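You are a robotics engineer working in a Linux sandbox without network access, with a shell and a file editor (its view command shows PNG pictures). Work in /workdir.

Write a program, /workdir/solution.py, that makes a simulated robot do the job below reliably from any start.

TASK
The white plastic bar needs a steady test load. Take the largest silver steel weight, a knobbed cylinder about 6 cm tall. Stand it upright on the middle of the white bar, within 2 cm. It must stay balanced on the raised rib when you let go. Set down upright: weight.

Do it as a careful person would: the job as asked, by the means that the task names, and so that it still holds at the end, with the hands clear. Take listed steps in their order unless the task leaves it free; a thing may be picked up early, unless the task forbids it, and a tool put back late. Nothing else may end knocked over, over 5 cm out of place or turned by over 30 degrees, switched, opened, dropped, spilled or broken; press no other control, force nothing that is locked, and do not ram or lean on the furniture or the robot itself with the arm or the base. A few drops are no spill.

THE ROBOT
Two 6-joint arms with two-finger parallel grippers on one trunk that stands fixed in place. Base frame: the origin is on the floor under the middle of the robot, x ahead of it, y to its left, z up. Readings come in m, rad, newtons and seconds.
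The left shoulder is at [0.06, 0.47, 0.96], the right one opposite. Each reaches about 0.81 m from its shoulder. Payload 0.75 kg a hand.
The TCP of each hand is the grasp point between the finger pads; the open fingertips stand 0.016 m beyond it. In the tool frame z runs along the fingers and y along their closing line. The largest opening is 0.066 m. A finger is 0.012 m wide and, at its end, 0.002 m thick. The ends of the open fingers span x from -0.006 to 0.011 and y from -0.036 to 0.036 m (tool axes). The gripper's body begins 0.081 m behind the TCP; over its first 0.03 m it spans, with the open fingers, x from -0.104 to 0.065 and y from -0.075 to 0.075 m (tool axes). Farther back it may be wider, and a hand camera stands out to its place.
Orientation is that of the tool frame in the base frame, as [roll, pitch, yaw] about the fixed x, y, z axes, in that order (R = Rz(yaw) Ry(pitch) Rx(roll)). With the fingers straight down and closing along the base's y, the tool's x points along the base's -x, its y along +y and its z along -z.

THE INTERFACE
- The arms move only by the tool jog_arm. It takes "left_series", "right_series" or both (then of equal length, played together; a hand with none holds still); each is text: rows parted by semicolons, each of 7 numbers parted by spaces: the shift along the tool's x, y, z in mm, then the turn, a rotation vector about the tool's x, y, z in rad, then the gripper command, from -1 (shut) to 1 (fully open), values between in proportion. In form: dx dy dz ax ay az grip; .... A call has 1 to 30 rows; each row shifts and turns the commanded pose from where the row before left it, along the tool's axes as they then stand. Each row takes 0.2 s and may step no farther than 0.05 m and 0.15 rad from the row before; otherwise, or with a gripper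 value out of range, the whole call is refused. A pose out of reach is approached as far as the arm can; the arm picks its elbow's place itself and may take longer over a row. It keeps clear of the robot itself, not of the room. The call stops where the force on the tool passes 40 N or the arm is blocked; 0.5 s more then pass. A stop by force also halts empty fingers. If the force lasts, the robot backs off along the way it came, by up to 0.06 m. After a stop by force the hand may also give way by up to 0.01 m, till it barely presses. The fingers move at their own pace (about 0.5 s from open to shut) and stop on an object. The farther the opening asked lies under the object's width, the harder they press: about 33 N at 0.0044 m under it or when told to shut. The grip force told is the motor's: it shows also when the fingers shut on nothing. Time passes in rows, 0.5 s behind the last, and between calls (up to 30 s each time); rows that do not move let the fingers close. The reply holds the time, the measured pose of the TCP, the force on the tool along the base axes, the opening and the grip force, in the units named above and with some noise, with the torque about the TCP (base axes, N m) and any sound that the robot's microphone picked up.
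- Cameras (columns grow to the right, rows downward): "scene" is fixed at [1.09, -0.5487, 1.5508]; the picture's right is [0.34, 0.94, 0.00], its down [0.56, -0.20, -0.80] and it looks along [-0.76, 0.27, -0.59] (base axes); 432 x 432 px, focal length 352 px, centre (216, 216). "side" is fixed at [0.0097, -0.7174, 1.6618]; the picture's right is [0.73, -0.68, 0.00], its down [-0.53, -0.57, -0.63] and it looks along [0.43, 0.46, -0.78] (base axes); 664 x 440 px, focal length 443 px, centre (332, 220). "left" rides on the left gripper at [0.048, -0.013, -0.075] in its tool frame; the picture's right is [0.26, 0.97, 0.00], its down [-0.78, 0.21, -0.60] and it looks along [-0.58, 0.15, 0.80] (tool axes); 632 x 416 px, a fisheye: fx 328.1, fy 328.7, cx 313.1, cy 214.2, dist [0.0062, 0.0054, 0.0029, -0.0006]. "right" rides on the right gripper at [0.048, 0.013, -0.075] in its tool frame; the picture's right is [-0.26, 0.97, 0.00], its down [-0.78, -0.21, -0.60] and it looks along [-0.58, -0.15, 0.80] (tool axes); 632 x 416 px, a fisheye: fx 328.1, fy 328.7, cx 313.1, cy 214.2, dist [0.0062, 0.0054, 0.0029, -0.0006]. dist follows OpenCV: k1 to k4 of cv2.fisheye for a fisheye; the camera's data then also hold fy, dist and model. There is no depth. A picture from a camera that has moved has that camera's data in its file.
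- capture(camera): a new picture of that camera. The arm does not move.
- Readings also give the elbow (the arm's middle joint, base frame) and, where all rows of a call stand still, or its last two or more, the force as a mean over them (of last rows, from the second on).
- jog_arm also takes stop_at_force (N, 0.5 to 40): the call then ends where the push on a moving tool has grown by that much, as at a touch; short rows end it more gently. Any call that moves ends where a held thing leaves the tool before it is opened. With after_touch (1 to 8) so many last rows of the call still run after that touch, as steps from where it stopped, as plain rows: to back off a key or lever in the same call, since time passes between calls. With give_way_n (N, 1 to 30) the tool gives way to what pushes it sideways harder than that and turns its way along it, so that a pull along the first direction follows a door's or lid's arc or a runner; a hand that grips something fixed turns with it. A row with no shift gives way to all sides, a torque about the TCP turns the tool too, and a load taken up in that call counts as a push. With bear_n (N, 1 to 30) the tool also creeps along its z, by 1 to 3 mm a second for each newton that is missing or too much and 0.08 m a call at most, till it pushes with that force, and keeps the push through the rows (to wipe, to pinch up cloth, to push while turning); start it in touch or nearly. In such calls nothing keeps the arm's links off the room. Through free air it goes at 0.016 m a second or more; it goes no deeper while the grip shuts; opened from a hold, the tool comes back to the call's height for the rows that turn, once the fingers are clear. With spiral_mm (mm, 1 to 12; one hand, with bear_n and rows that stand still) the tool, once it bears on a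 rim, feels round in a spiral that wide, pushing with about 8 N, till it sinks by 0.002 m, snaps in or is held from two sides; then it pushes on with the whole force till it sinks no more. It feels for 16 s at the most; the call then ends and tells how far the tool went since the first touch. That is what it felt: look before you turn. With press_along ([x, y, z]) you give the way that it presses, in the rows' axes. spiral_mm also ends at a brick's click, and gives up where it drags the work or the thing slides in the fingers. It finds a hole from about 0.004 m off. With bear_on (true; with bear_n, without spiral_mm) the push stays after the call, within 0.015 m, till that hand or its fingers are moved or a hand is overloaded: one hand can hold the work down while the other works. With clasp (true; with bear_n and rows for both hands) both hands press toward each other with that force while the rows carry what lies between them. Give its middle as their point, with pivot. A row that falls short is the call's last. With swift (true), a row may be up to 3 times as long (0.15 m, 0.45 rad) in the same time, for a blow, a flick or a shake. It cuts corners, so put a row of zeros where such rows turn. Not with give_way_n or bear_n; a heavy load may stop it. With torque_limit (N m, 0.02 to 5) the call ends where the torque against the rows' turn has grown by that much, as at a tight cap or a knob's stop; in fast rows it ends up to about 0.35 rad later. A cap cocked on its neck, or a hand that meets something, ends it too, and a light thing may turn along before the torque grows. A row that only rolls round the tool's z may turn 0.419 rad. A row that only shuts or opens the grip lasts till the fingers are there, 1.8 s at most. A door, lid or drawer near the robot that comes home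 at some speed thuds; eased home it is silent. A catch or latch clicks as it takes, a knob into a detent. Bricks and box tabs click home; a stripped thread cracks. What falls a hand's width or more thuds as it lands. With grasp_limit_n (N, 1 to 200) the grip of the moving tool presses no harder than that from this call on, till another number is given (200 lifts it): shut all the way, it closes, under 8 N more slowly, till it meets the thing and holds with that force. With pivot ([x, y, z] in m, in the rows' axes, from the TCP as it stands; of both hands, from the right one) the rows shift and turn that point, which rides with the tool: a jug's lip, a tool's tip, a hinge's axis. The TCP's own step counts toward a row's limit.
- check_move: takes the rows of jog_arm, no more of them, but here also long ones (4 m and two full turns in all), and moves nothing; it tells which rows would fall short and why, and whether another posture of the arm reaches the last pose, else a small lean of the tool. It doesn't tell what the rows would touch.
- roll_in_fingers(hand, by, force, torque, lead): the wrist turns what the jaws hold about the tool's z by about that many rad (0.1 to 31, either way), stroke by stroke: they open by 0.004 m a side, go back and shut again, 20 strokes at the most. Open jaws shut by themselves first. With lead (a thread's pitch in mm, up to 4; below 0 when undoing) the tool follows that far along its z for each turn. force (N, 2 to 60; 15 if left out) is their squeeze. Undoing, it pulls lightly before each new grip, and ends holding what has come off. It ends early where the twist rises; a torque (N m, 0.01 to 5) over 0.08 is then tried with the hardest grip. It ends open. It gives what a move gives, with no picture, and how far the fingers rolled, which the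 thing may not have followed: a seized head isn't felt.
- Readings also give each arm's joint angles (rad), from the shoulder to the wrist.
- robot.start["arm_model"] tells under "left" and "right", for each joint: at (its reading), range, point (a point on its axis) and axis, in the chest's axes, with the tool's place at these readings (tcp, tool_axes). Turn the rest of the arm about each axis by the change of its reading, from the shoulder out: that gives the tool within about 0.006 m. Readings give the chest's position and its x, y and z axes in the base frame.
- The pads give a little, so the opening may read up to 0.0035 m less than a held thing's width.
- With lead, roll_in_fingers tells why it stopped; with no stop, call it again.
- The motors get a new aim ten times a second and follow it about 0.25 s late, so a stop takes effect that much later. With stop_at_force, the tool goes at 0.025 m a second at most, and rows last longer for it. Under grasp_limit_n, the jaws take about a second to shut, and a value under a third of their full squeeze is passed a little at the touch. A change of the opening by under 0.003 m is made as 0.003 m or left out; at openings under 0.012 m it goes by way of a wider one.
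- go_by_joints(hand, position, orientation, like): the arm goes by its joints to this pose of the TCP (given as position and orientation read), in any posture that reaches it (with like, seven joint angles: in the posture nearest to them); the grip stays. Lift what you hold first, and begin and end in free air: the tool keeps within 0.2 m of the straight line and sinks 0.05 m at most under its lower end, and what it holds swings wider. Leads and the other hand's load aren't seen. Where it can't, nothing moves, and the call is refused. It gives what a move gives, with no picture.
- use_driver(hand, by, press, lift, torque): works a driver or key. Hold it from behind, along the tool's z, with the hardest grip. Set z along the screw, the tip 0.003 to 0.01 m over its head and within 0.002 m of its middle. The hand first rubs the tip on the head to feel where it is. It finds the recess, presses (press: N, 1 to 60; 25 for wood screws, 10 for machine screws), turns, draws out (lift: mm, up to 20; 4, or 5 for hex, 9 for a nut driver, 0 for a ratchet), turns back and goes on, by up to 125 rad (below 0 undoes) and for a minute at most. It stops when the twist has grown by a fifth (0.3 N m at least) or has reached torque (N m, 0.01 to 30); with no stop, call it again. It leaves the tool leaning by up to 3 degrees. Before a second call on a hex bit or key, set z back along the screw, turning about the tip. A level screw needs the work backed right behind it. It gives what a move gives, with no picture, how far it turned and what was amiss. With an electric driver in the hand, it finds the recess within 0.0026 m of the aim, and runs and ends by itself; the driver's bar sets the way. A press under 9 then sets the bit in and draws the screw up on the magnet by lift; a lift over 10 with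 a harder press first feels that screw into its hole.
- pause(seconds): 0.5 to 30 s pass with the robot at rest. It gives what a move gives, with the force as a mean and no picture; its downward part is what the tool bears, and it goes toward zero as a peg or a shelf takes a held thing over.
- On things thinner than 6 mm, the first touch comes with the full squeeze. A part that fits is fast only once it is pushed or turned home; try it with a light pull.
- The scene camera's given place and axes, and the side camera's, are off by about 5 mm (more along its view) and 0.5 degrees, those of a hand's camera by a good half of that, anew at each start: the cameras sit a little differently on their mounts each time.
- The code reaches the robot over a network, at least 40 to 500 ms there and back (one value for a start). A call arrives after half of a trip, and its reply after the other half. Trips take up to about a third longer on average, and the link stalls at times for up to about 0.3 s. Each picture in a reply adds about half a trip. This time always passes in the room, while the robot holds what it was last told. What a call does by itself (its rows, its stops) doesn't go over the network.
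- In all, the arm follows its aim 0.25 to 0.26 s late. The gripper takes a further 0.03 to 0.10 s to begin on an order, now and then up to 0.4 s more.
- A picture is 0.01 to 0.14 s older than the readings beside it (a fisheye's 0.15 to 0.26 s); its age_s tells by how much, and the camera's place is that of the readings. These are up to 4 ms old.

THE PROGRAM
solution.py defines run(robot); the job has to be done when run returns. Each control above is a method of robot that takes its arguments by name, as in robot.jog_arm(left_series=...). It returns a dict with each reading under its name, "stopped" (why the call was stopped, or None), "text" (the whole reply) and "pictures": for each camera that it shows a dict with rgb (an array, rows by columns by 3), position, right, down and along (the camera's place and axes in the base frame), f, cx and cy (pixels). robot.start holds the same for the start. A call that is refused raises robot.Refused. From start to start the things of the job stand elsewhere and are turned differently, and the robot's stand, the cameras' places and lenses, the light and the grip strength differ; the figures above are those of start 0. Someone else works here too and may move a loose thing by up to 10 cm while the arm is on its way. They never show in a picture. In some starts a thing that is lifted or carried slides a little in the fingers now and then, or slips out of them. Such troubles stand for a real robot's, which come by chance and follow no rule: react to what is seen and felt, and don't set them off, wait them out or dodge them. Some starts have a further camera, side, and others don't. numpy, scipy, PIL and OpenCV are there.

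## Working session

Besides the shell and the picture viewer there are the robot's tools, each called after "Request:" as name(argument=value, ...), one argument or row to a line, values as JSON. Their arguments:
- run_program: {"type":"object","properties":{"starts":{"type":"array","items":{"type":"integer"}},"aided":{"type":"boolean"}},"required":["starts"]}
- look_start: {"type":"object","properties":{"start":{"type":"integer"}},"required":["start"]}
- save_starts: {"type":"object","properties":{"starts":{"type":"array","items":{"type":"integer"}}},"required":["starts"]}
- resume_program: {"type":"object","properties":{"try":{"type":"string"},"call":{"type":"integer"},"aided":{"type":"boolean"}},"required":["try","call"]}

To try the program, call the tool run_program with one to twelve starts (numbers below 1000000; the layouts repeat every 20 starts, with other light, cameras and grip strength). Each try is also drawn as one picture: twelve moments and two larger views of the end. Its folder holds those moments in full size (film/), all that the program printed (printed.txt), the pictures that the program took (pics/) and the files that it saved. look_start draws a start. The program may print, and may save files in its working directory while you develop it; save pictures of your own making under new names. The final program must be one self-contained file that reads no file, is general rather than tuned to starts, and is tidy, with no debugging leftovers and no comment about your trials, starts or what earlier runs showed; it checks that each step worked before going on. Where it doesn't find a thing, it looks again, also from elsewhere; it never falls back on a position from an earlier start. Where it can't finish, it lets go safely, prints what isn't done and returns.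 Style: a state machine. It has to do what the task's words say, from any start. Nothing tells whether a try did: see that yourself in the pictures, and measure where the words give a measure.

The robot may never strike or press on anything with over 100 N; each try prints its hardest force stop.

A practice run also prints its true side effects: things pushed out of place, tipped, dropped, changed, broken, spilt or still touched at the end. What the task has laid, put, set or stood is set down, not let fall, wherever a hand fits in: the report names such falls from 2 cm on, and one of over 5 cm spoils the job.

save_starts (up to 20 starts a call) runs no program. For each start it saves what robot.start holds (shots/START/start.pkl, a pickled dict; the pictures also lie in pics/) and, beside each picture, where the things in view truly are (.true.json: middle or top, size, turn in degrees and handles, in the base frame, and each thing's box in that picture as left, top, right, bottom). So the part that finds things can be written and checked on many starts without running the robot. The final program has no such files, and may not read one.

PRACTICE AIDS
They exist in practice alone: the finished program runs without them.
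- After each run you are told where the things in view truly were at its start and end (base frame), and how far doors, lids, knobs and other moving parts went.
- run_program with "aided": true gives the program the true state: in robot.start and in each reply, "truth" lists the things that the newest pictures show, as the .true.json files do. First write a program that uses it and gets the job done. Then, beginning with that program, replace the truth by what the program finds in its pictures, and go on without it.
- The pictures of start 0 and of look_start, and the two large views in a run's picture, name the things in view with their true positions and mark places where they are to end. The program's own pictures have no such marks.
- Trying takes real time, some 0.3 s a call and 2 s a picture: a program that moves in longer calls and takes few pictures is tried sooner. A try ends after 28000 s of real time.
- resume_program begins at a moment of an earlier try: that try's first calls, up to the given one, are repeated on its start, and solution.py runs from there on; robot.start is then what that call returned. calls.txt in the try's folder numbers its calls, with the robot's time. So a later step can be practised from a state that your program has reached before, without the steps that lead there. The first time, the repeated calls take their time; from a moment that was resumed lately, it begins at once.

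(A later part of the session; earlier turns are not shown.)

```bash
cd /workdir && cat build.sh && wc -l vis.py job.py && cat vis.py
```

```text
#!/bin/sh
cd /workdir; cat vis.py job.py > src.py
if [ "$1" = final ]; then cp src.py solution.py; elif [ -n "$1" ]; then cat src.py tail.py $1.py > solution.py; else cat src.py tail.py > solution.py; fi
python3 -c "import solution"
  556 vis.py
  887 job.py
 1443 total
"""Stands the largest steel test weight upright on the middle of the white bar's rib.

Both things are found by fitting their outlines to the pictures. The arms are soft and their readings are
off, so every fine move is steered by what the hand's camera shows. The job itself is the state machine Job.
"""
import collections
import contextlib
import enum
import itertools

import cv2
import numpy as np
from scipy.spatial.transform import Rotation

UP = np.array([0.0, 0.0, 1.0])
BENCH_Z = 0.80                              # height of the bench top; the fits allow for some centimetres
WORK_AREA = ((0.20, 0.85), (-0.75, 0.75))   # x and y range in which things are sought


# ---------------------------------------------------------------- geometry

def unit(v):
    return v / np.maximum(np.linalg.norm(v, axis=-1, keepdims=True), 1e-12)


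def apart(a, b):
    """The level distance between two points."""
    return float(np.linalg.norm((a - b)[:2]))


def wrapped(angle):
    return (angle + np.pi) % (2 * np.pi) - np.pi


def level(v):
    return v * [1.0, 1.0, 0.0]


def turn(rotvec):
    return Rotation.from_rotvec(rotvec).as_matrix()


def rotvec_of(matrix):
    return Rotation.from_matrix(matrix).as_rotvec()


def angle_between(a, b):
    return float(np.arccos(np.clip(unit(a) @ unit(b), -1, 1)))


def swing(a, b):
    """The smallest rotation that takes direction a to direction b."""
    return turn(unit(np.cross(a, b)) * angle_between(a, b))


def ring(radius, z, count, phase=0.0):
    """Points on a level circle, and the circle's direction at each."""
    t = phase + np.arange(count) * 2 * np.pi / max(count, 1)
    return np.c_[radius * np.cos(t), radius * np.sin(t), np.full(count, z)], np.c_[-np.sin(t), np.cos(t), 0 * t]


def slab(start, way, low, high):
    """Where rays enter and leave the range from low to high."""
    way = np.where(np.abs(way) < 1e-9, 1e-9, way)
    a, b = (low - start) / way, (high - start) / way
    return np.minimum(a, b), np.maximum(a, b)


class Pose:
    """A frame: its origin p and its axes, the columns of R."""

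    def __init__(self, p, R=None):
        self.p = np.array(p, float)
        self.R = np.eye(3) if R is None else np.array(R, float)

    @property
    def axis(self):
        return self.R[:, 2]

    def out(self, points):
        return points @ self.R.T + self.p

    def into(self, points):
        return (points - self.p) @ self.R

    def __matmul__(self, other):
        return Pose(self.out(other.p), self.R @ other.R)

    def inverse(self):
        return Pose(-self.p @ self.R, self.R.T)

    def shifted(self, by):
        return Pose(self.p + by, self.R)

    def turned(self, matrix, about):
        return Pose(about + matrix @ (self.p - about), matrix @ self.R)


# ---------------------------------------------------------------- the two things
# Each has its origin in the middle of its underside and z upward.

class Weight:
    """The large knobbed cylinder."""

    RADIUS, HEIGHT = 0.019, 0.062
    SIZE, CONTRAST, MIDDLE = 0.038, 2.5, np.array([0.0, 0.0, 0.03])
    RIMS = ((0.019, 0.0005), (0.019, 0.047), (0.018, 0.048), (0.01025, 0.048),
            (0.0161, 0.0559), (0.0167, 0.0593))                                      # radius, height
    WALLS = ((0.019, 0.0005, 0.047), (0.01025, 0.048, 0.0559), (0.0163, 0.0559, 0.0593))  # radius, from, to
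    SOLIDS = WALLS + ((0.018, 0.0, 0.048), (0.0117, 0.0593, 0.0607))
    TOP = np.vstack([ring(radius, 0.062, 8)[0] for radius in (0.005, 0.011)])
    AROUND = np.vstack([ring(radius, 0.0, 20)[0] for radius in (0.028, 0.038)])
    BRIGHTER = 1.5

    @classmethod
    def lowest(cls, pose):
        """The height of its lowest point."""
        return pose.p[2] + cls.HEIGHT * min(pose.axis[2], 0.0) - cls.RADIUS * np.linalg.norm(level(pose.axis))

    @classmethod
    def hides(cls, points, eye, margin):
        way = eye - points
        a = (way[:, :2] ** 2).sum(1) + 1e-12
        b = (points[:, :2] * way[:, :2]).sum(1)
        hidden = np.zeros(len(points), bool)
        for radius, low, high in cls.SOLIDS:
            half = np.sqrt(np.maximum(b * b - a * ((points[:, :2] ** 2).sum(1) - (radius + margin) ** 2), 0))
            near, far = slab(points[:, 2], way[:, 2], low - margin, high + margin)
            hidden |= np.maximum(np.maximum(near, (-b - half) / a), 0) < np.minimum(far, (-b + half) / a)
        return hidden

    @classmethod
    def edges(cls, eye, spacing):
        facing = np.arctan2(eye[1], eye[0])
        parts = [ring(radius, z, int(2 * np.pi * radius / spacing), facing) for radius, z in cls.RIMS]
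        for radius, low, high in cls.WALLS:
            limb = np.arccos(min(1.0, radius / max(np.hypot(eye[0], eye[1]), 1e-6)))
            z = np.arange(low + spacing / 2, high, spacing)[:, None]
            for t in (facing - limb, facing + limb):
                parts.append((ring(radius, 0.0, 1, t)[0] + z * UP, np.tile(UP, (len(z), 1))))
        return np.vstack([p for p, _ in parts]), np.vstack([w for _, w in parts])

    @classmethod
    def colour_match(cls, view, pose, others):
        """Near 1 where the surface is plain grey, as steel that mirrors a grey room is."""
        skin = np.vstack([ring(cls.RADIUS, z, 16)[0] for z in (0.008, 0.018, 0.028, 0.038)] + [cls.TOP])
        colours = view.colours(cls, pose, skin, others)
        if len(colours) < 8:
            return 0.0
        tint = np.ptp(colours / view.cast, axis=1) / (colours.mean(1) + 25)
        return float(np.clip(1.6 - 4.0 * tint.mean(), 0, 1))


class FallenWeight(Weight):
    """The weight on its side, with x upward."""

    TOP = np.array([[0.019 * np.cos(t), 0.019 * np.sin(t), z] for t in (-0.5, 0.0, 0.5) for z in (0.01, 0.025, 0.04)])
    AROUND = ring(1.0, 1.0, 32)[0][:, ::-1] * [-0.019, 0.04, 0.055] + Weight.MIDDLE

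    @classmethod
    def colour_match(cls, view, pose, others):
        """Its outline is faint, so it must also show the streaks of light that run along a polished cylinder."""
        eye = pose.into(view.camera.p)
        arc = ring(cls.RADIUS, 0.0, 52, np.arctan2(eye[1], eye[0]) - 0.85)[0][:15]
        skin = arc + np.linspace(0.007, 0.041, 7)[:, None, None] * UP
        light = np.log(view.sample(view.grey, view.project(pose.out(skin))) + 10)
        streaks = light.mean(0).var() / (light.var() + 0.003)
        return super().colour_match(view, pose, others) * float(min(0.45 + 0.6 * streaks, 1.0))


class UpturnedWeight(Weight):
    """The weight on its knob."""

    TOP, AROUND = Weight.TOP - Weight.HEIGHT * UP, Weight.AROUND + Weight.HEIGHT * UP


class Bar:
    """The white bar: a plate on four black screws, with a rib along x."""

    HEIGHT, RIB_HALF_WIDTH = 0.037, 0.006
    SIZE, CONTRAST, MIDDLE = 0.068, 8.0, np.array([0.0, 0.0, 0.02])
    SOLIDS = np.array([[[-0.0595, -0.03375, 0.0092], [0.0595, 0.03375, 0.0187]],
                       [[-0.0508, -RIB_HALF_WIDTH, 0.0187], [0.0508, RIB_HALF_WIDTH, HEIGHT]]])
    LEDGES = ((-0.027, 0.0187), (0.0, HEIGHT), (0.027, 0.0187))     # y and z of where the weight can stand
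    SCREWS = np.array([[i * 0.0543, j * 0.0285, 0.0187] for i in (-1, 1) for j in (-1, 1)])
    TOP = np.array([[x, y, z] for x in np.linspace(-0.046, 0.046, 9) for y, z in (
        (-0.029, 0.019), (-0.018, 0.019), (0.0, 0.037), (0.018, 0.019), (0.029, 0.019))])
    AROUND = ring(1.0, 0.0, 32)[0] * [0.092, 0.066, 0.0]
    BRIGHTER = 2.4

    @classmethod
    def distance(cls, pose, points):
        """From the bar to the nearest of these points."""
        points = pose.into(points).reshape(-1, 1, 3)
        return float(np.linalg.norm(points - np.clip(points, cls.SOLIDS[:, 0], cls.SOLIDS[:, 1]), axis=2).min())

    @classmethod
    def hides(cls, points, eye, margin):
        hidden = np.zeros(len(points), bool)
        for low, high in cls.SOLIDS:
            near, far = slab(points, eye - points, low - margin, high + margin)
            hidden |= np.maximum(near.max(1), 0) < far.min(1)
        return hidden

    @classmethod
    def edges(cls, eye, spacing):
        head, around = ring(0.002, 0.0, int(np.clip(0.025 / spacing, 2, 10)))
        parts = [(screw + head, around) for screw in cls.SCREWS]
        for low, high in cls.SOLIDS:
            for axis in range(3):
                count = max(1, int((high[axis] - low[axis]) / spacing))
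                along = low[axis] + (np.arange(count) + 0.5) / count * (high[axis] - low[axis])
                for one, other in ((low, low), (low, high), (high, low), (high, high)):
                    line = np.empty((count, 3))
                    line[:, axis], line[:, axis - 1], line[:, axis - 2] = along, one[axis - 1], other[axis - 2]
                    parts.append((line, np.tile(np.eye(3)[axis], (count, 1))))
        return np.vstack([p for p, _ in parts]), np.vstack([w for _, w in parts])

    @classmethod
    def colour_match(cls, view, pose, others):
        """Near 1 where the upper faces are white: all over, or in part if other things may shade them."""
        colours = view.colours(cls, pose, cls.TOP, others)
        if len(colours) < 3:
            return 0.0
        light = (colours / view.cast).min(1)
        white = np.mean(light > max(0.55 * np.percentile(light, 90), 100))
        return float(min(white * (5 if others else 1), 1.0))


# ---------------------------------------------------------------- pictures

class View:
    """One picture with its camera."""

    PAD = 120

    def __init__(self, picture):
        self.rgb = picture["rgb"].astype(np.float32)
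        axes = np.c_[picture["right"], picture["down"], picture["along"]]
        self.camera = Pose(picture["position"], Rotation.from_matrix(axes).as_matrix())
        self.focal = np.array([picture["f"], picture.get("fy", picture["f"])])
        self.centre = np.array([picture["cx"], picture["cy"]]) - 0.5
        self.dist = list(picture["dist"]) if picture.get("model") == "fisheye" else None
        self.on_hand = self.dist is not None    # only the hands carry fisheyes; their poses are less sure
        self.grey = cv2.GaussianBlur(self.rgb.mean(2), (0, 0), 0.6)
        usual = np.median(self.rgb[::4, ::4].reshape(-1, 3), axis=0) + 1
        self.cast = usual / usual.mean()
        self.free = np.zeros(self.grey.shape, np.uint8)
        self.free[3:-3, 3:-3] = 1
        self.fields = {}

    def mask_fingers(self, tool, opening):
        """Leaves out the pixels that the hand's own fingers cover."""
        for side in (-1, 1):
            tip, root = ([[x, side * (opening / 2 + y), z] for x in xs for y in (0.0005, thick)]
                         for xs, thick, z in (((-0.005, 0.007), 0.003, 0.016), ((-0.025, 0.02), 0.035, -0.05)))
            sections = [np.array(tip) * (1 - t) + np.array(root) * t for t in np.linspace(0, 1, 6)]
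            for pair in zip(sections, sections[1:]):
                pixels = np.round(self.project(tool.out(np.vstack(pair)))).astype(np.int32)
                cv2.fillConvexPoly(self.free, cv2.convexHull(pixels), 0)

    def project(self, points):
        q = self.camera.into(points)
        if self.dist is None:
            return q[..., :2] / np.maximum(q[..., 2:], 1e-3) * self.focal + self.centre
        off = np.maximum(np.hypot(q[..., 0], q[..., 1]), 1e-9)
        angle = np.minimum(np.arctan2(off, q[..., 2]), 1.6)
        bent = angle * np.polyval(self.dist[::-1] + [1.0], angle * angle)
        return q[..., :2] * (bent / off)[..., None] * self.focal + self.centre

    def rays(self, pixels):
        xy = (pixels - self.centre) / self.focal
        if self.dist is None:
            return unit(np.c_[xy, np.ones(len(xy))]) @ self.camera.R.T
        angle = bent = np.maximum(np.linalg.norm(xy, axis=1), 1e-9)
        for _ in range(5):
            angle = bent / np.polyval(self.dist[::-1] + [1.0], angle * angle)
        return np.c_[xy * (np.sin(angle) / bent)[:, None], np.cos(angle)] @ self.camera.R.T

    def pixel_size(self, point):
        return max(np.linalg.norm(point - self.camera.p), 0.05) / self.focal[0]

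    @staticmethod
    def sample(image, pixels, mode=cv2.INTER_LINEAR):
        shape = pixels.shape[:-1] + image.shape[2:]
        if not pixels.size:
            return np.zeros(shape, image.dtype)
        return cv2.remap(image, pixels.reshape(len(pixels), -1, 2).astype(np.float32), None, mode).reshape(shape)

    def sees(self, pixels):
        return self.sample(self.free, pixels, cv2.INTER_NEAREST) > 0

    def unhidden(self, model, pose, points, others):
        shown = ~model.hides(points, pose.into(self.camera.p), -0.0003)
        for other, place in others:
            shown &= ~other.hides(place.into(pose.out(points)), place.into(self.camera.p), 0.001)
        return shown

    def colours(self, model, pose, points, others):
        pixels = self.project(pose.out(points[self.unhidden(model, pose, points, others)]))
        return self.sample(self.rgb, pixels[self.sees(pixels)])

    def outline(self, model, pose, spacing=4.0, others=()):
        """The model's visible edge points, their pixels, and the direction across the edge at each."""
        points, ways = model.edges(pose.into(self.camera.p), spacing * self.pixel_size(pose.p))
        shown = self.unhidden(model, pose, points, others)
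        points, ways = pose.out(points[shown]), ways[shown] @ pose.R.T
        pixels = self.project(points)
        along = self.project(points + 1e-4 * ways) - pixels
        return points, pixels, unit(along[:, ::-1] * [-1, 1])

    def field(self, shrink, contrast):
        """The edge directions of the shrunk picture as doubled angles, so that their sign doesn't count."""
        if (shrink, contrast) not in self.fields:
            grey = cv2.GaussianBlur(self.grey, (0, 0), 0.5 * shrink)[::shrink, ::shrink]
            gx, gy = (cv2.Sobel(grey, cv2.CV_32F, *order, scale=1 / 8) for order in ((1, 0), (0, 1)))
            gain = self.free[::shrink, ::shrink] / (gx * gx + gy * gy + contrast ** 2)
            both = np.dstack([(gx * gx - gy * gy) * gain, 2 * gx * gy * gain])
            self.fields[shrink, contrast] = np.pad(both, ((self.PAD,) * 2, (self.PAD,) * 2, (0, 0)))
        return self.fields[shrink, contrast]

    def nearest_edges(self, pixels, normals, reach, length):
        """For each outline pixel: how far off the likeliest edge lies, and how clear it is (0 to 1)."""
        steps = np.arange(-np.ceil(2 * reach) - 2, np.ceil(2 * reach) + 2.1, 0.5)
        across = pixels[:, None] + steps[:, None] * normals[:, None]
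        along = (normals[:, ::-1] * [-1, 1])[:, None]
        profile = sum(self.sample(self.grey, across + k * along) for k in np.linspace(-length, length, 5)) / 5
        slope = np.abs(profile[:, 3:] - profile[:, :-3])
        before, here, after = slope[:, :-2], slope[:, 1:-1], slope[:, 2:]
        offset = steps[2:-3] + 0.25 + 0.25 * (after - before) / np.maximum(2 * here - before - after, 1e-3)
        clearness = here ** 2 / (here ** 2 + 12.0) * ((here >= before) & (here > after))
        merit = clearness * here ** 0.3 * np.exp(-0.5 * (offset / reach) ** 2)
        best = np.arange(len(pixels)), merit.argmax(1)
        return np.clip(offset[best], -3 * reach, 3 * reach), clearness[best]


# ---------------------------------------------------------------- finding things in a picture

class Match:
    """A pose of a model, how well the picture bears it out (0 to 1), and the share of it that is in view."""

    def __init__(self, pose, score=0.0, seen=0.0):
        self.pose, self.score, self.seen = pose, score, seen
        self.doubt = 0.005      # of its place, as far as the camera's own place is unsure


def best_of(matches, fallback=None):
    return max(matches, key=lambda m: m.score, default=Match(fallback))


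def shares(pixels, normals):
    """Weights for outline points such that edges which fall on each other in the picture count once."""
    between = pixels[:, None] - pixels
    across = (between * normals[:, None]).sum(2) ** 2
    along = (between ** 2).sum(2) - across
    return 1 / (np.exp(-across / 4.5 - along / 18) * (normals @ normals.T) ** 2 + 1e-9).sum(1)


def fit(view, model, pose, anchor, slack, others=()):
    """Pulls the model's outline onto the picture's edges. The pose is tied to anchor by slack (m, rad)."""
    stiffness = np.repeat(np.array(slack, float) ** -2, 3)
    length = np.clip(0.05 * model.SIZE / view.pixel_size(pose.p), 1.5, 3.0)
    for reach in (4, 3, 2, 2, 1.5, 1, 1):
        points, pixels, normals = view.outline(model, pose, others=others)
        seen = view.sees(pixels)
        if seen.sum() < 12:
            return Match(pose)
        points, pixels, normals = points[seen], pixels[seen], normals[seen]
        offset, clearness = view.nearest_edges(pixels, normals, reach, length)
        middle = pose.out(model.MIDDLE)
        motions = np.array([np.broadcast_to(a, points.shape) for a in np.eye(3)]
                           + [np.cross(a, points - middle) for a in np.eye(3)])
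        jacobian = ((view.project(points + 1e-5 * motions) - pixels) * normals).sum(2).T / 1e-5
        strayed = np.r_[middle - anchor.out(model.MIDDLE), rotvec_of(pose.R @ anchor.R.T)]
        step = np.zeros(6)
        for _ in range(4):
            trust = clearness / (1 + ((offset - jacobian @ step) / (0.6 * reach)) ** 2) ** 2
            step = np.linalg.solve(jacobian.T @ (jacobian * trust[:, None]) + np.diag(stiffness),
                                   jacobian.T @ (trust * offset) - stiffness * strayed)
        pose = pose.turned(turn(step[3:]), middle).shifted(step[:3])
    share = shares(pixels, normals)
    on_edges = np.sum(share * clearness * np.exp(-0.5 * ((offset - jacobian @ step) / 0.7) ** 2)) / (share.sum() + 3)
    return Match(pose, float(on_edges) * model.colour_match(view, pose, others), float(seen.mean()))


def slide(view, model, pose, reach, others=(), peaks=2):
    """Slides the model's outline over the picture by up to reach (m) and gives the best places."""
    pixel = view.pixel_size(pose.p)
    shrink = int(np.clip(round(model.SIZE / pixel / 35), 1, 6))
    span = int(np.clip(reach / pixel / shrink, 2, view.PAD // 2 - 1))
    _, pixels, normals = view.outline(model, pose, 2.5 * shrink, others)
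    field = view.field(shrink, model.CONTRAST)
    cells = np.round(pixels / shrink).astype(int) + view.PAD - span
    inside = ((cells >= 0) & (cells + 2 * span < field.shape[1::-1])).all(1)
    seen = view.sees(pixels)
    if seen.sum() < 8:
        return []
    cells, (nx, ny) = cells[inside], normals[inside].T
    windows = np.lib.stride_tricks.sliding_window_view(field, (2 * span + 1, 2 * span + 1), (0, 1))
    score = np.einsum("nk,nkij->ij", np.c_[nx * nx - ny * ny, 2 * nx * ny].astype(np.float32),
                      windows[cells[:, 1], cells[:, 0]]) / len(pixels)
    rows, columns = np.nonzero(score >= cv2.dilate(score, np.ones((3, 3))))
    middle = pixels[seen].mean(0)
    found = []
    for k in np.argsort(-score[rows, columns])[:peaks]:
        before, after = view.rays(np.array([middle, middle + shrink * (np.array([columns[k], rows[k]]) - span)]))
        moved = pose.turned(swing(before, after), view.camera.p)
        found.append(Match(Pose(moved.p, pose.R), float(score[rows[k], columns[k]])))
    return found


def distinct(matches, gap, count):
    """The best matches that lie some way apart from each other."""
    kept = []
    for match in sorted(matches, key=lambda m: -m.score):
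        if all(np.linalg.norm(match.pose.p - k.pose.p) + 0.05 * np.linalg.norm(match.pose.R - k.pose.R) > gap
               for k in kept):
            kept.append(match)
            if len(kept) == count:
                break
    return kept


def track(view, model, guess, reach, lean, others=()):
    """Finds a thing that is known to about reach (m) and lean (rad)."""
    middle = guess.out(model.MIDDLE)
    sight, depth = unit(middle - view.camera.p), np.linalg.norm(middle - view.camera.p)
    slack = (reach, lean)
    leans = [np.zeros(3)] + ([s * lean * a for a in np.eye(3) for s in (-1, 1)] if lean > 0.03 else [])
    depths = np.linspace(-reach, reach, 2 * int(np.ceil(reach / (0.04 * depth))) + 1)
    rough = [m for d in depths for r in leans
             for m in slide(view, model, guess.turned(turn(r), middle).shifted(d * sight), reach, others)]
    rough = [m for r in distinct(rough, 0.002, 8) for m in slide(view, model, r.pose, 0.0, others, 1)]
    best = best_of(fit(view, model, pose, guess, slack, others) for pose in [guess] + [m.pose for m in rough])
    dice = np.random.default_rng(0)
    for _ in range(8):
        shaken = best.pose.turned(turn(dice.normal(0, min(lean, 0.03), 3)), best.pose.out(model.MIDDLE))
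        shaken = shaken.shifted(dice.normal(0, 3 * view.pixel_size(middle), 3))
        best = best_of([best, fit(view, model, shaken, guess, slack, others)])
    return best


def bench_spots(view, step, z):
    """Points of a grid over the bench that the picture shows from above."""
    (x0, x1), (y0, y1) = WORK_AREA
    spots = np.array([[x, y, z] for x in np.arange(x0, x1, step) for y in np.arange(y0, y1, step)])
    pixels = view.project(spots + 0.03 * UP)
    height, width = view.grey.shape
    shown = ((pixels > 0) & (pixels < [width, height])).all(1)
    return spots[shown & (unit(view.camera.p - spots)[:, 2] > 0.2)]


def onto_level(view, model, pose, z):
    """The pose moved along the line of sight until its origin lies at height z."""
    sight = pose.out(model.MIDDLE) - view.camera.p
    return pose.shifted(sight * (z - pose.p[2]) / min(sight[2], -1e-3))


def bench_grey(view):
    """The brightness of the bare bench in this picture."""
    pixels = view.project(bench_spots(view, 0.02, BENCH_Z))
    greys = view.sample(view.grey, pixels[view.sees(pixels)])
    return float(np.median(greys if len(greys) else view.grey))


def stands_out(view, model, pose, bench):
    """Near 1 for a thing that has bare bench around it and a top that is brighter than the bench."""
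    around, top = (view.colours(model, pose, points, ()).mean(1) for points in (model.AROUND, model.TOP))
    if len(around) < 6 or len(top) < 3:
        return 0.0
    bare = np.mean((np.abs(around - np.median(around)) < 0.3 * bench) & (around < 1.9 * bench))
    brighter = np.percentile(top, 70) / max(np.median(around), 10)
    return float(np.clip(0.3 + bare, 0, 1) * np.clip(brighter / model.BRIGHTER, 0, 1))


def seek(view, model, seeds, reach, count=10):
    """Tries the model near each seed pose and gives the fitted matches, best first."""
    bench = bench_grey(view)
    rough = []
    for seed in seeds:
        for match in slide(view, model, seed, reach):
            match.pose = onto_level(view, model, match.pose, seed.p[2])
            if np.linalg.norm(match.pose.p - seed.p) < 1.5 * reach:
                match.score *= stands_out(view, model, match.pose, bench)
                rough.append(match)
    slack = (0.015, 0.07) if view.on_hand else (0.005, 0.015)
    fits = [fit(view, model, m.pose, m.pose, slack) for m in distinct(rough, 0.012, 2 * count)]
    if view.on_hand:
        fits = [track(view, model, m.pose, 0.012, 0.06) for m in distinct(fits, 0.03, 3)]
    for match in fits:
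        match.score *= stands_out(view, model, match.pose, bench)
        match.doubt = slack[0]
    return distinct([m for m in fits if m.seen > 0.5], 0.03, count)


def levels(view):
    """Heights at which the bench may seem to lie in this picture."""
    return [BENCH_Z - 0.018, BENCH_Z, BENCH_Z + 0.018] if view.on_hand else [BENCH_Z]


def seek_weight(view):
    return seek(view, Weight, [Pose(spot) for z in levels(view) for spot in bench_spots(view, 0.045, z)], 0.035)


def pale_spots(view, near, count=8):
    """The middles of the palest small things on the bench around this place."""
    steps = np.arange(-0.26, 0.26, 0.004)
    grid = np.concatenate(np.meshgrid(near[0] + steps, near[1] + steps, BENCH_Z + 0.025), axis=2)
    pixels = view.project(grid)
    light = view.sample((view.rgb / view.cast).min(2), pixels) * view.sees(pixels) / bench_grey(view)
    light = np.clip(light, 1.0, 2.0)
    pale = cv2.GaussianBlur(light, (0, 0), 3) - cv2.GaussianBlur(light, (0, 0), 9)
    peaks = (pale >= cv2.dilate(pale, np.ones((9, 9)))) & (pale > 0.15) & (grid[..., 0] > WORK_AREA[0][0])
    return grid[peaks][np.argsort(-pale[peaks])[:count]]


def seek_fallen_weight(view, near):
    """Tries the weight on its side, turned every way, around the place where it was last seen."""
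    bench, slack = bench_grey(view), (0.015, 0.1) if view.on_hand else (0.005, 0.05)

    def rated(match):
        match.score *= stands_out(view, FallenWeight, match.pose, bench)
        match.doubt = slack[0]
        return match

    fits = []
    for spot, yaw in itertools.product(pale_spots(view, near), np.arange(24) * np.pi / 12):
        lying = Pose(spot, turn(yaw * UP) @ turn([0.0, -np.pi / 2, 0.0])) @ Pose(-Weight.MIDDLE)
        seeds = [onto_level(view, Weight, lying, z + Weight.RADIUS) for z in levels(view)]
        rough = best_of((match for seed in seeds for match in slide(view, FallenWeight, seed, 0.018)), lying).pose
        fits.append(rated(fit(view, FallenWeight, rough, rough, slack)))
    fits = [rated(track(view, FallenWeight, match.pose, *slack)) for match in distinct(fits, 0.02, 6)]
    return distinct([match for match in fits if match.seen > 0.5], 0.03, 6)


def seek_upturned_weight(view, near):
    spots = [spot for z in levels(view) for spot in bench_spots(view, 0.05, z) if apart(spot, near) < 0.25]
    return seek(view, UpturnedWeight, [Pose(s + Weight.HEIGHT * UP, turn([np.pi, 0.0, 0.0])) for s in spots], 0.035)


def seek_bar(view):
    """Tries the bar, turned every way, on each white patch of about its size."""
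    light = cv2.GaussianBlur((view.rgb / view.cast).min(2), (0, 0), 1.0)
    patches = []
    for white in (110, 150, 190):
        _, _, stats, middles = cv2.connectedComponentsWithStats((light > white).astype(np.uint8))
        for area, ray in zip(stats[1:, cv2.CC_STAT_AREA], view.rays(middles[1:])):
            if ray[2] < -0.2:
                spot = view.camera.p + ray * (BENCH_Z + 0.02 - view.camera.p[2]) / ray[2]
                size = area * view.pixel_size(spot) ** 2 / (0.008 * -ray[2] + 0.002)
                within = all(low < c < high for c, (low, high) in zip(spot, WORK_AREA))
                if within and 0.3 < size < 2.0 and all(np.linalg.norm(spot - p) > 0.015 for p in patches):
                    patches.append(spot)
    seeds = [onto_level(view, Bar, Pose(spot - Bar.MIDDLE, turn(yaw * UP)), z)
             for spot in patches for z in levels(view) for yaw in np.arange(18) * np.pi / 18]
    return seek(view, Bar, seeds, 0.025)
```

```bash
cd /workdir && sed -n 1,420p job.py
```

```text
def follow(view, model, guess, reach, others=()):
    """The pose of a thing that is within reach of the guess, or None if it is not there."""
    lean = 0.02 + 2 * reach
    if reach < 0.012:
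        match = track(view, model, guess, reach, lean, others)
    else:
        starts = [guess] + [guess.shifted(by) for by in ring(0.6 * reach, 0.0, 4, np.pi / 4)[0]]
        match = best_of(track(view, model, start, 0.6 * reach, lean, others) for start in starts)
    strayed = match.pose.p - guess.p
    near = np.linalg.norm(strayed) < 0.006 + 1.5 * reach and abs(strayed[2]) < 0.006 + 0.7 * reach
    near = near and angle_between(match.pose.axis, guess.axis) < 0.05 + 1.5 * lean
    return match.pose if near and match.seen > 0.12 and match.score > min(0.34 + 4 * reach, 0.46) else None


def seek_weight_on(view, bar):
    """Tries the weight on the rib and on the plate beside it, measured from the bar as this picture shows it."""
    shown = follow(view, Bar, bar, 0.02)
    if shown is None:
        return []
    seeds = [shown @ Pose([x, y, z]) for x in np.linspace(-0.048, 0.048, 7) for y, z in Bar.LEDGES]
    best = best_of(track(view, Weight, seed, 0.007, 0.02, [(Bar, shown)]) for seed in seeds)
    return [Match(bar @ shown.inverse() @ best.pose, best.score)] if best.seen > 0.5 else []


def fallen(pose):
    return pose.axis[2] < 0.5


def settling(pose):
    """The rotation that sets a thing's axis plumb, or level if the thing lies on its side."""
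    return swing(pose.axis, level(pose.axis) if abs(pose.axis[2]) < 0.5 else pose.axis * UP)


def agreed(matches, last_seen):
    """The pose that several pictures bear out best together, or None. Far from the last one it takes more proof."""
    best, support = None, 0.12
    for match in matches:
        near = [m for m in matches
                if apart(m.pose.p, match.pose.p) < 0.03 and angle_between(m.pose.axis, match.pose.axis) < 0.5]
        votes = np.array([max(m.score - 0.36, 1e-3) for m in near])
        if last_seen is not None and apart(match.pose.p, last_seen.p) > 0.16:
            votes *= 0.4
        if votes.sum() > support:
            trust = votes / [m.doubt ** 2 for m in near]
            best = Pose(np.average([m.pose.p for m in near], 0, trust), near[trust.argmax()].pose.R)
            support = votes.sum()
    return None if best is None else best.turned(settling(best), best.p)


def is_bare(views, spot, radius):
    """Whether some picture shows nothing but bench around the spot. Each view comes with the bench's grey."""
    disc = np.vstack([ring(r, 0.0, 16)[0] for r in np.linspace(0.15, 1.0, 6)])
    for view, bench in views:
        pixels = view.project(spot + disc * (radius + 0.025 * view.on_hand))
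        greys = view.sample(view.grey, pixels)
        if view.sees(pixels).all() and np.ptp(greys) < 0.35 * bench and abs(greys.mean() - bench) < 0.25 * bench:
            return True
    return False


# ---------------------------------------------------------------- the arms

EASY_STRETCH = 0.485    # from shoulder to wrist; farther out the shoulder may hold the load but fail to lift it
FULL_STRETCH = 0.555    # nearer to a straight elbow, the joints' friction reads as a collision


class Hindered(Exception):
    """A move ended early."""


class Arm:
    """One arm. Its joints are soft, so each move adds what is still missing to the commanded pose."""

    OPEN = 0.066
    BENDS = np.radians([10, 110])   # of the wrist; a straight one can't follow a path
    MOST_TWIST = 2.8                # of the two joints on either side of that bend
    SINKING_LAG = (-np.inf, 0.008)  # of the loaded shoulder below its command, when it is about to sink
    RISING_LAG = (0.036, 0.06)      # or to rise; more lag adds no strength

    def __init__(self, robot, side):
        self.robot, self.side = robot, side
        model = robot.start["arm_model"][side]
        chest = Pose(robot.start["chest position"], np.transpose(robot.start["chest axes"]))
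        chain = chest.out(np.array([model["point"][1], model["point"][3], model["point"][5], model["tcp"]]))
        self.shoulder = chain[0]
        self.upper_arm, self.forearm, self.hand = np.linalg.norm(np.diff(chain, axis=0), axis=1)
        self.trim = np.eye(3)       # turns the orientation that is read into the one that the camera shows
        self.note(robot.start)
        self.aim, self.grip, self.home = self.reading, self.opening, self.joints
        self.wanted = self.aim.R    # the orientation that should be read

    def note(self, reply):
        orientation = Rotation.from_euler("xyz", reply[self.side + "_orientation"]).as_matrix()
        self.reading = Pose(reply[self.side + "_position"], orientation)
        self.opening, self.squeeze = reply[self.side + "_grip_width"], reply[self.side + "_grip_force"]
        self.joints = list(reply[self.side + "_joint angles"])
        self.upthrust = reply[self.side + "_contact_force"][2]

    @property
    def pose(self):
        return Pose(self.reading.p, self.trim @ self.reading.R)

    @property
    def attitude(self):
        """The orientation that the hand is to keep."""
        return self.trim @ self.wanted

    @property
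    def holds(self):
        """The weight, be it by its neck. The bar's rib is too thin to count."""
        return self.grip == 0 and self.squeeze > 3 and self.opening > 0.015

    def bearing(self, point):
        return np.arctan2(*(point - self.shoulder)[1::-1])

    def outward(self, point):
        return unit(level(point - self.shoulder))

    def place(self, bearing, reach, z):
        return np.r_[self.shoulder[:2] + reach * np.array([np.cos(bearing), np.sin(bearing)]), z]

    def sweep(self, start, end):
        """The rotation vector of the turn round the shoulder from one point to another."""
        return wrapped(self.bearing(end) - self.bearing(start)) * UP

    def tool_at(self, point, pitch, swerve=0.0):
        """The fingers point away from the shoulder, pitch off straight down and swerve to the left."""
        heading = turn((self.bearing(point) + swerve) * UP)
        return Pose(point, heading @ turn([0.0, np.pi - pitch, 0.0]))

    def stretch(self, tool):
        """How far the wrist is from the shoulder at this pose."""
        return float(np.linalg.norm(tool.p - self.hand * tool.axis - self.shoulder))

    def links(self, tool):
        """The directions of the upper arm and the forearm at this pose, and of the elbow's axis."""
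        line, stretch = unit(tool.p - self.hand * tool.axis - self.shoulder), self.stretch(tool)
        cosine = (stretch ** 2 + self.forearm ** 2 - self.upper_arm ** 2) / (2 * stretch * self.forearm)
        left = unit(np.cross(UP, line))
        forearm = turn(left * np.arccos(min(cosine, 1.0))) @ line
        return unit(stretch * line - self.forearm * forearm), forearm, left

    def elevation(self, tool):
        """Of the upper arm at this pose."""
        return np.arcsin(self.links(tool)[0][2])

    def wrist_allows(self, tool):
        _, forearm, left = self.links(tool)
        wrist = np.array([np.cross(left, forearm), left, forearm]) @ tool.R
        twists = np.arctan2([wrist[1, 2], wrist[2, 1]], [wrist[0, 2], -wrist[2, 0]])
        return self.BENDS[0] < angle_between(forearm, tool.axis) < self.BENDS[1] and max(abs(twists)) < self.MOST_TWIST

    def path(self, start, end, step, twist):
        """Poses from start to end that sweep round the shoulder."""
        sweep = self.sweep(start.p, end.p)
        unswept = end.turned(turn(-sweep), self.shoulder)
        way, rest = unswept.p - start.p, rotvec_of(start.R.T @ unswept.R)
        length = np.linalg.norm(way) + np.linalg.norm(sweep) * apart(end.p, self.shoulder)
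        count = int(max(length / step, (np.linalg.norm(rest) + np.linalg.norm(sweep)) / twist)) + 1
        return [Pose(start.p + t * way, start.R @ turn(t * rest)).turned(turn(t * sweep), self.shoulder)
                for t in np.arange(1, count + 1) / count]

    def accept(self, reply):
        self.note(reply)
        if reply["stopped"] or "out of reach" in reply["text"]:
            self.aim, self.wanted = self.reading, self.reading.R
            self.grip = 0.0 if self.holds else self.opening
            raise Hindered(reply["stopped"] or "a pose is out of reach")

    def play(self, poses):
        for first in range(0, len(poses), 30):
            part, rows = poses[first:first + 30], []
            for before, pose in zip([self.aim] + part, part):
                change = before.inverse() @ pose
                row = [*(1000 * change.p), *rotvec_of(change.R), np.clip(2 * self.grip / self.OPEN - 1, -1, 1)]
                rows.append(" ".join(f"{number:.5f}" for number in row))
            reply = self.robot.jog_arm(**{self.side + "_series": ";".join(rows)})
            self.aim = part[-1]
            self.accept(reply)

    def take_up(self, goal):
        """The rotation of the command round the shoulder that takes up its play toward the goal."""
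        rise = self.elevation(goal) - self.elevation(self.pose)
        lag = self.elevation(self.aim) - self.elevation(self.reading)
        if not self.holds or abs(rise) < 0.002:
            return np.eye(3)
        needed = np.clip(lag, *(self.RISING_LAG if rise > 0 else self.SINKING_LAG))
        return turn((lag - needed) * self.links(self.aim)[2])

    def move(self, goal, speed=0.08):
        if self.holds:
            speed = min(speed, 0.03 if max(self.stretch(goal), self.stretch(self.pose)) > EASY_STRETCH else 0.06)
        self.wanted = self.trim.T @ goal.R
        start = self.aim.turned(self.take_up(goal), self.shoulder)
        lead = turn(self.sweep(self.reading.p, goal.p)) @ (start.p - self.reading.p)
        target = Pose(goal.p + lead, self.wanted @ self.reading.R.T @ start.R)
        self.play(self.path(self.aim, start, 0.025, 0.08) + self.path(start, target, 0.2 * speed, 0.08) + [target])

    def travel(self, goal):
        """A long move through free air. A wrist that has flipped or wound up is unwound on the way."""
        twist, bend, roll = self.joints[-3:]
        if bend > 0 and max(abs(twist), abs(roll)) < self.MOST_TWIST:
            self.move(goal, 0.18)
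        else:
            orientation = Rotation.from_matrix(goal.R).as_euler("xyz").tolist()
            reply = self.robot.go_by_joints(hand=self.side, position=goal.p.tolist(), orientation=orientation,
                                            like=self.home)
            self.aim, self.wanted = goal, goal.R
            self.accept(reply)

    def shift(self, by, speed=0.08):
        self.move(Pose(self.reading.p + by, self.attitude), speed)

    def rise_to(self, height):
        for _ in range(5):
            if self.reading.p[2] < height - 0.004:
                self.shift((height - self.reading.p[2] + 0.004) * UP)

    def rise_by(self, height):
        self.rise_to(self.reading.p[2] + height)

        self.grip = opening
        self.play([self.aim] * 4)

    def look(self):
        view = View(self.robot.capture(camera=self.side)["pictures"][self.side])
        view.camera = view.camera.turned(self.trim, self.reading.p)
        view.mask_fingers(self.pose, self.opening)
        return view

    def level_by(self, thing):
        """Trims the hand's orientation so that this thing rests on a level bench; gives the change of frame."""
        change = settling(thing)
        self.trim = change @ self.trim
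        return Pose(np.zeros(3)).turned(change, self.reading.p)


# ---------------------------------------------------------------- planning

GRASP_HEIGHTS = (0.035, 0.043)  # of the fingers over the weight's underside; the higher one clears the bar's plate
CARRY_GAP = 0.014           # of the weight's underside over the bench or the rib
CROSSING = Bar.HEIGHT + 0.023   # its height until the rib is seen; a loaded hand hangs lower than it reads
TURNING_HEIGHT = 0.085      # of the fingers over the bench while they turn a fallen weight
MOST_LEAN = 0.92            # of the hand at a fallen weight; with more, the gripper meets the bench
FIRST_DOUBT = 0.03          # how far a thing may seem out of place when a hand's camera first sees it
TRAVEL_Z = BENCH_Z + 0.20
BAR_ZONE = 0.11             # nearer to the bar's middle, a weight has to clear the rib
LIFT_MARGIN = 0.01          # of stretch: lifting is harder than setting down
HEELS = np.array([[0.065, 0.0, -0.09], [-0.104, 0.0, -0.09]])    # of the gripper's body, in the tool frame
GRIPPER = np.vstack([HEELS] + [[x, side * y, z] for side in (-1, 1) for x, y, z in (
    (0.011, 0.022, 0.016), (0.011, 0.036, 0.016), (-0.006, 0.036, 0.016), (0.015, 0.036, -0.01), (0.015, 0.05, -0.015),
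    (-0.015, 0.05, -0.015), (0.02, 0.068, -0.05), (-0.025, 0.068, -0.05), (0.03, 0.075, -0.085))])
STATIONS = ((0.14, 0.07, 0.02), (0.055, 0.055, 0.006), (0.03, 0.03, 0.006),
            (0.014, 0.012, 0.005), (0.0, 0.0, 0.003))   # back from and above the grasp, and how exactly


def station(grasp, back, up):
    """A pose on the way in to a grasp."""
    return grasp.shifted(up * UP - back * level(grasp.axis))


def way_in(grasp):
    return [station(grasp, back, up) for back, up, _ in STATIONS]


def clears_bench(tool, bar):
    return tool.out(HEELS)[:, 2].min() > bar.p[2] + 0.015


def clutter(tools, bar, views):
    """A surcharge for each low part of the gripper that isn't seen to be over bare bench."""
    heels = [heel for tool in tools for heel in tool.out(HEELS) if heel[2] < bar.p[2] + 0.08]
    return 0.025 * sum(not is_bare(views, np.r_[heel[:2], bar.p[2]], 0.05) for heel in heels)


def strain_of(arm, grasp, onward, bar):
    """How hard it is to get to the grasp and go through the onward poses; infinite if the arm can't.

    It is the arm's largest stretch, with a surcharge where the open gripper comes near to the bar.
    """
    tools = way_in(grasp)
    stretch = max(map(arm.stretch, tools + onward))
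    if stretch > arm.upper_arm + arm.forearm - 0.02 or not all(map(arm.wrist_allows, tools + onward)):
        return np.inf
    room = Bar.distance(bar, np.vstack([tool.out(GRIPPER) for tool in tools]))
    surcharge = 0.08 * max(1 - room / 0.015, 0) ** 2
    return max(stretch, arm.stretch(grasp) + LIFT_MARGIN) + surcharge if clears_bench(grasp, bar) else np.inf


class Stance:
    """An arm and the way its hand is turned while it handles the upright weight."""

    def __init__(self, arm, pitch=0.0, swerve=0.0, height=0.035):
        self.arm, self.pitch, self.swerve, self.height = arm, pitch, swerve, height

    def tool(self, base):
        """The pose that grips a weight standing at base."""
        return self.arm.tool_at(base + self.height * UP, self.pitch, self.swerve)

    def grasp(self, weight):
        return self.tool(weight.p)

    def strain(self, start, end, bar):
        carry_z = bar.p[2] + CROSSING
        onward = [self.tool(np.r_[(start + t * (end - start))[:2], carry_z]) for t in np.linspace(0, 1, 6)]
        return strain_of(self.arm, self.tool(start), onward + way_in(self.tool(end)), bar)


def best_stance(arms, start, end, bar):
    """The easiest way to take the weight from start to end, and its strain."""
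    cramped = apart(start, bar.p) < BAR_ZONE + 0.005
    swerves = np.radians([0, -12, 12, -20, 20] + [-35, 35] * cramped)
    choices = itertools.product(arms, np.radians(range(30, 51, 5)), swerves, GRASP_HEIGHTS[:1 + cramped])
    strains = {stance: stance.strain(start, end, bar) for stance in itertools.starmap(Stance, choices)}
    best = min(strains, key=lambda s: max(strains[s], 0.46) + 0.03 * (s.pitch + abs(s.swerve)) + s.height)
    return best, strains[best]


def best_relay(arms, start, bar, views):
    """The easiest way to a bare spot from which the bar is reached well: its stance, strain and spot."""
    relays = [(np.inf, None, np.inf, None)]
    for spot in bar.p + np.vstack([ring(radius, 0.0, 36)[0] for radius in (0.12, 0.15)]):
        if apart(spot, start) < apart(bar.p, start) and is_bare(views, spot, 0.05):
            stance, there = best_stance(arms, start, spot, bar)
            strain = max(there, best_stance(arms, spot, bar.out(Bar.HEIGHT * UP), bar)[1])
            relays.append((max(strain, 0.47) + 0.1 * (apart(spot, start) + apart(spot, bar.p)), stance, strain, spot))
    return min(relays, key=lambda relay: relay[0])[1:]


class Righting:
    """A way to take the fallen weight to a spot near the shoulder.

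    A hand that leans well over the knob stands it up there. Any other lays it down crosswise, so that the
    next grasp can lean that way. A weight that stands on its knob is first laid down, the knob toward heading.
    """

    def __init__(self, arm, lean, roll, flip, heading=None, spot=None, yaw=0.0):
        self.arm, self.lean, self.roll, self.flip, self.heading = arm, lean, roll, flip, heading
        self.spot, self.yaw = spot, yaw
        self.stands_up = lean > 0.6 and heading is None

    def knobward(self, weight):
        return unit(level(weight.axis)) if self.heading is None else self.heading

    def grasp(self, weight):
        along = self.knobward(weight)
        across = np.cross(UP, along)
        down = np.c_[-along * self.flip, across * self.flip, -UP]
        leaning = turn(self.roll * along) @ turn(self.lean * across) @ down
        return Pose(weight.out(Weight.MIDDLE) - (0.006 + 0.012 * abs(self.roll)) * leaning[:, 2], leaning)

    def turning(self, weight):
        """The rotation that the weight is to make on its way to the spot."""
        rising = swing(weight.axis, UP if self.stands_up else self.knobward(weight))
        return turn(self.arm.sweep(weight.p, self.spot) + self.yaw * UP) @ rising

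    def tools(self, weight):
        """The poses in which the weight is taken and, if the spot is chosen, in which it is left."""
        grasp = self.grasp(weight)
        if self.spot is None:
            return [grasp]
        height = Weight.MIDDLE[2] if self.stands_up else Weight.RADIUS + 0.004
        return [grasp, Pose(self.spot + height * UP, self.turning(weight) @ grasp.R)]

    def strain(self, weight, bar):
        grasp, *onward = self.tools(weight)
        if onward:
            lengthwise = abs(self.turning(weight) @ weight.axis @ self.arm.outward(self.spot))
            if lengthwise > 0.5 or not clears_bench(onward[0], bar):
                return np.inf
            lifted = [Pose(np.r_[pose.p[:2], bar.p[2] + TURNING_HEIGHT], pose.R) for pose in (grasp, onward[0])]
            onward += self.arm.path(*lifted, 0.05, 0.2)
        return strain_of(self.arm, grasp, onward, bar)

    def cost(self, weight, bar, views, failed):
        """Low for an easy reach, a short way, bare bench and a grasp unlike those that have failed."""
        tools = self.tools(weight)
        repeats = sum(np.linalg.norm(tools[0].R - grasp.R) < 0.45 for grasp in failed)
        return (max(self.strain(weight, bar), EASY_STRETCH) + clutter(tools, bar, views) + 0.03 * repeats
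                + 0.04 * (not self.stands_up) + 0.03 * abs(self.roll) + 0.005 * abs(self.yaw)
                + 0.05 * apart(tools[0].p, tools[-1].p))


def free_spots(arm, things, views):
    """Bare spots near the shoulder, well away from these things."""
    spots = [arm.place(bearing, reach, things[0].p[2])
             for reach in (0.33, 0.38, 0.43) for bearing in np.arange(-1.2, 1.3, 0.15)]
    return [spot for spot in spots if all(apart(spot, t.p) > 0.18 for t in things) and is_bare(views, spot, 0.06)]


def best_righting(arms, weight, bar, home, views, failed):
    """The easiest way to deal with a fallen weight, and its strain. It keeps off the bar and the bar's home."""
    def cost(way):
        return way.cost(weight, bar, views, failed)

    if weight.axis[2] < -0.5:   # the hand's camera goes below, as from above it sees a mere disc
        choices = itertools.product(arms, np.radians([50]), [0.0], [-1], ring(1.0, 0.0, 16)[0])
    else:
        choices = itertools.product(arms, np.radians(range(-50, 51, 10)), (0.0, -0.2, 0.2), (1, -1))
    grasps = [way for way in itertools.starmap(Righting, choices)
              if abs(way.lean) + abs(way.roll) < MOST_LEAN and cost(way) < np.inf]
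    spots = {arm: sorted(free_spots(arm, [bar, home], views), key=lambda spot: apart(spot, weight.p)) for arm in arms}
    ways = []
    for first in sorted(grasps, key=cost):
        options = [Righting(first.arm, first.lean, first.roll, first.flip, first.heading, spot, yaw)
                   for spot in spots[first.arm][:8] for yaw in np.radians(range(-120, 121, 30))]
        ways += [way for way in sorted(options, key=cost)[:1] if cost(way) < np.inf]
        if len(ways) == 6:
            break
    best = min(ways, key=cost, default=None)
    return best, np.inf if best is None else best.strain(weight, bar)


class Fetching:
    """An arm and the way its hand leans along the rib while it takes the bar back to its home."""

    def __init__(self, arm, lean, yaw, along):
```

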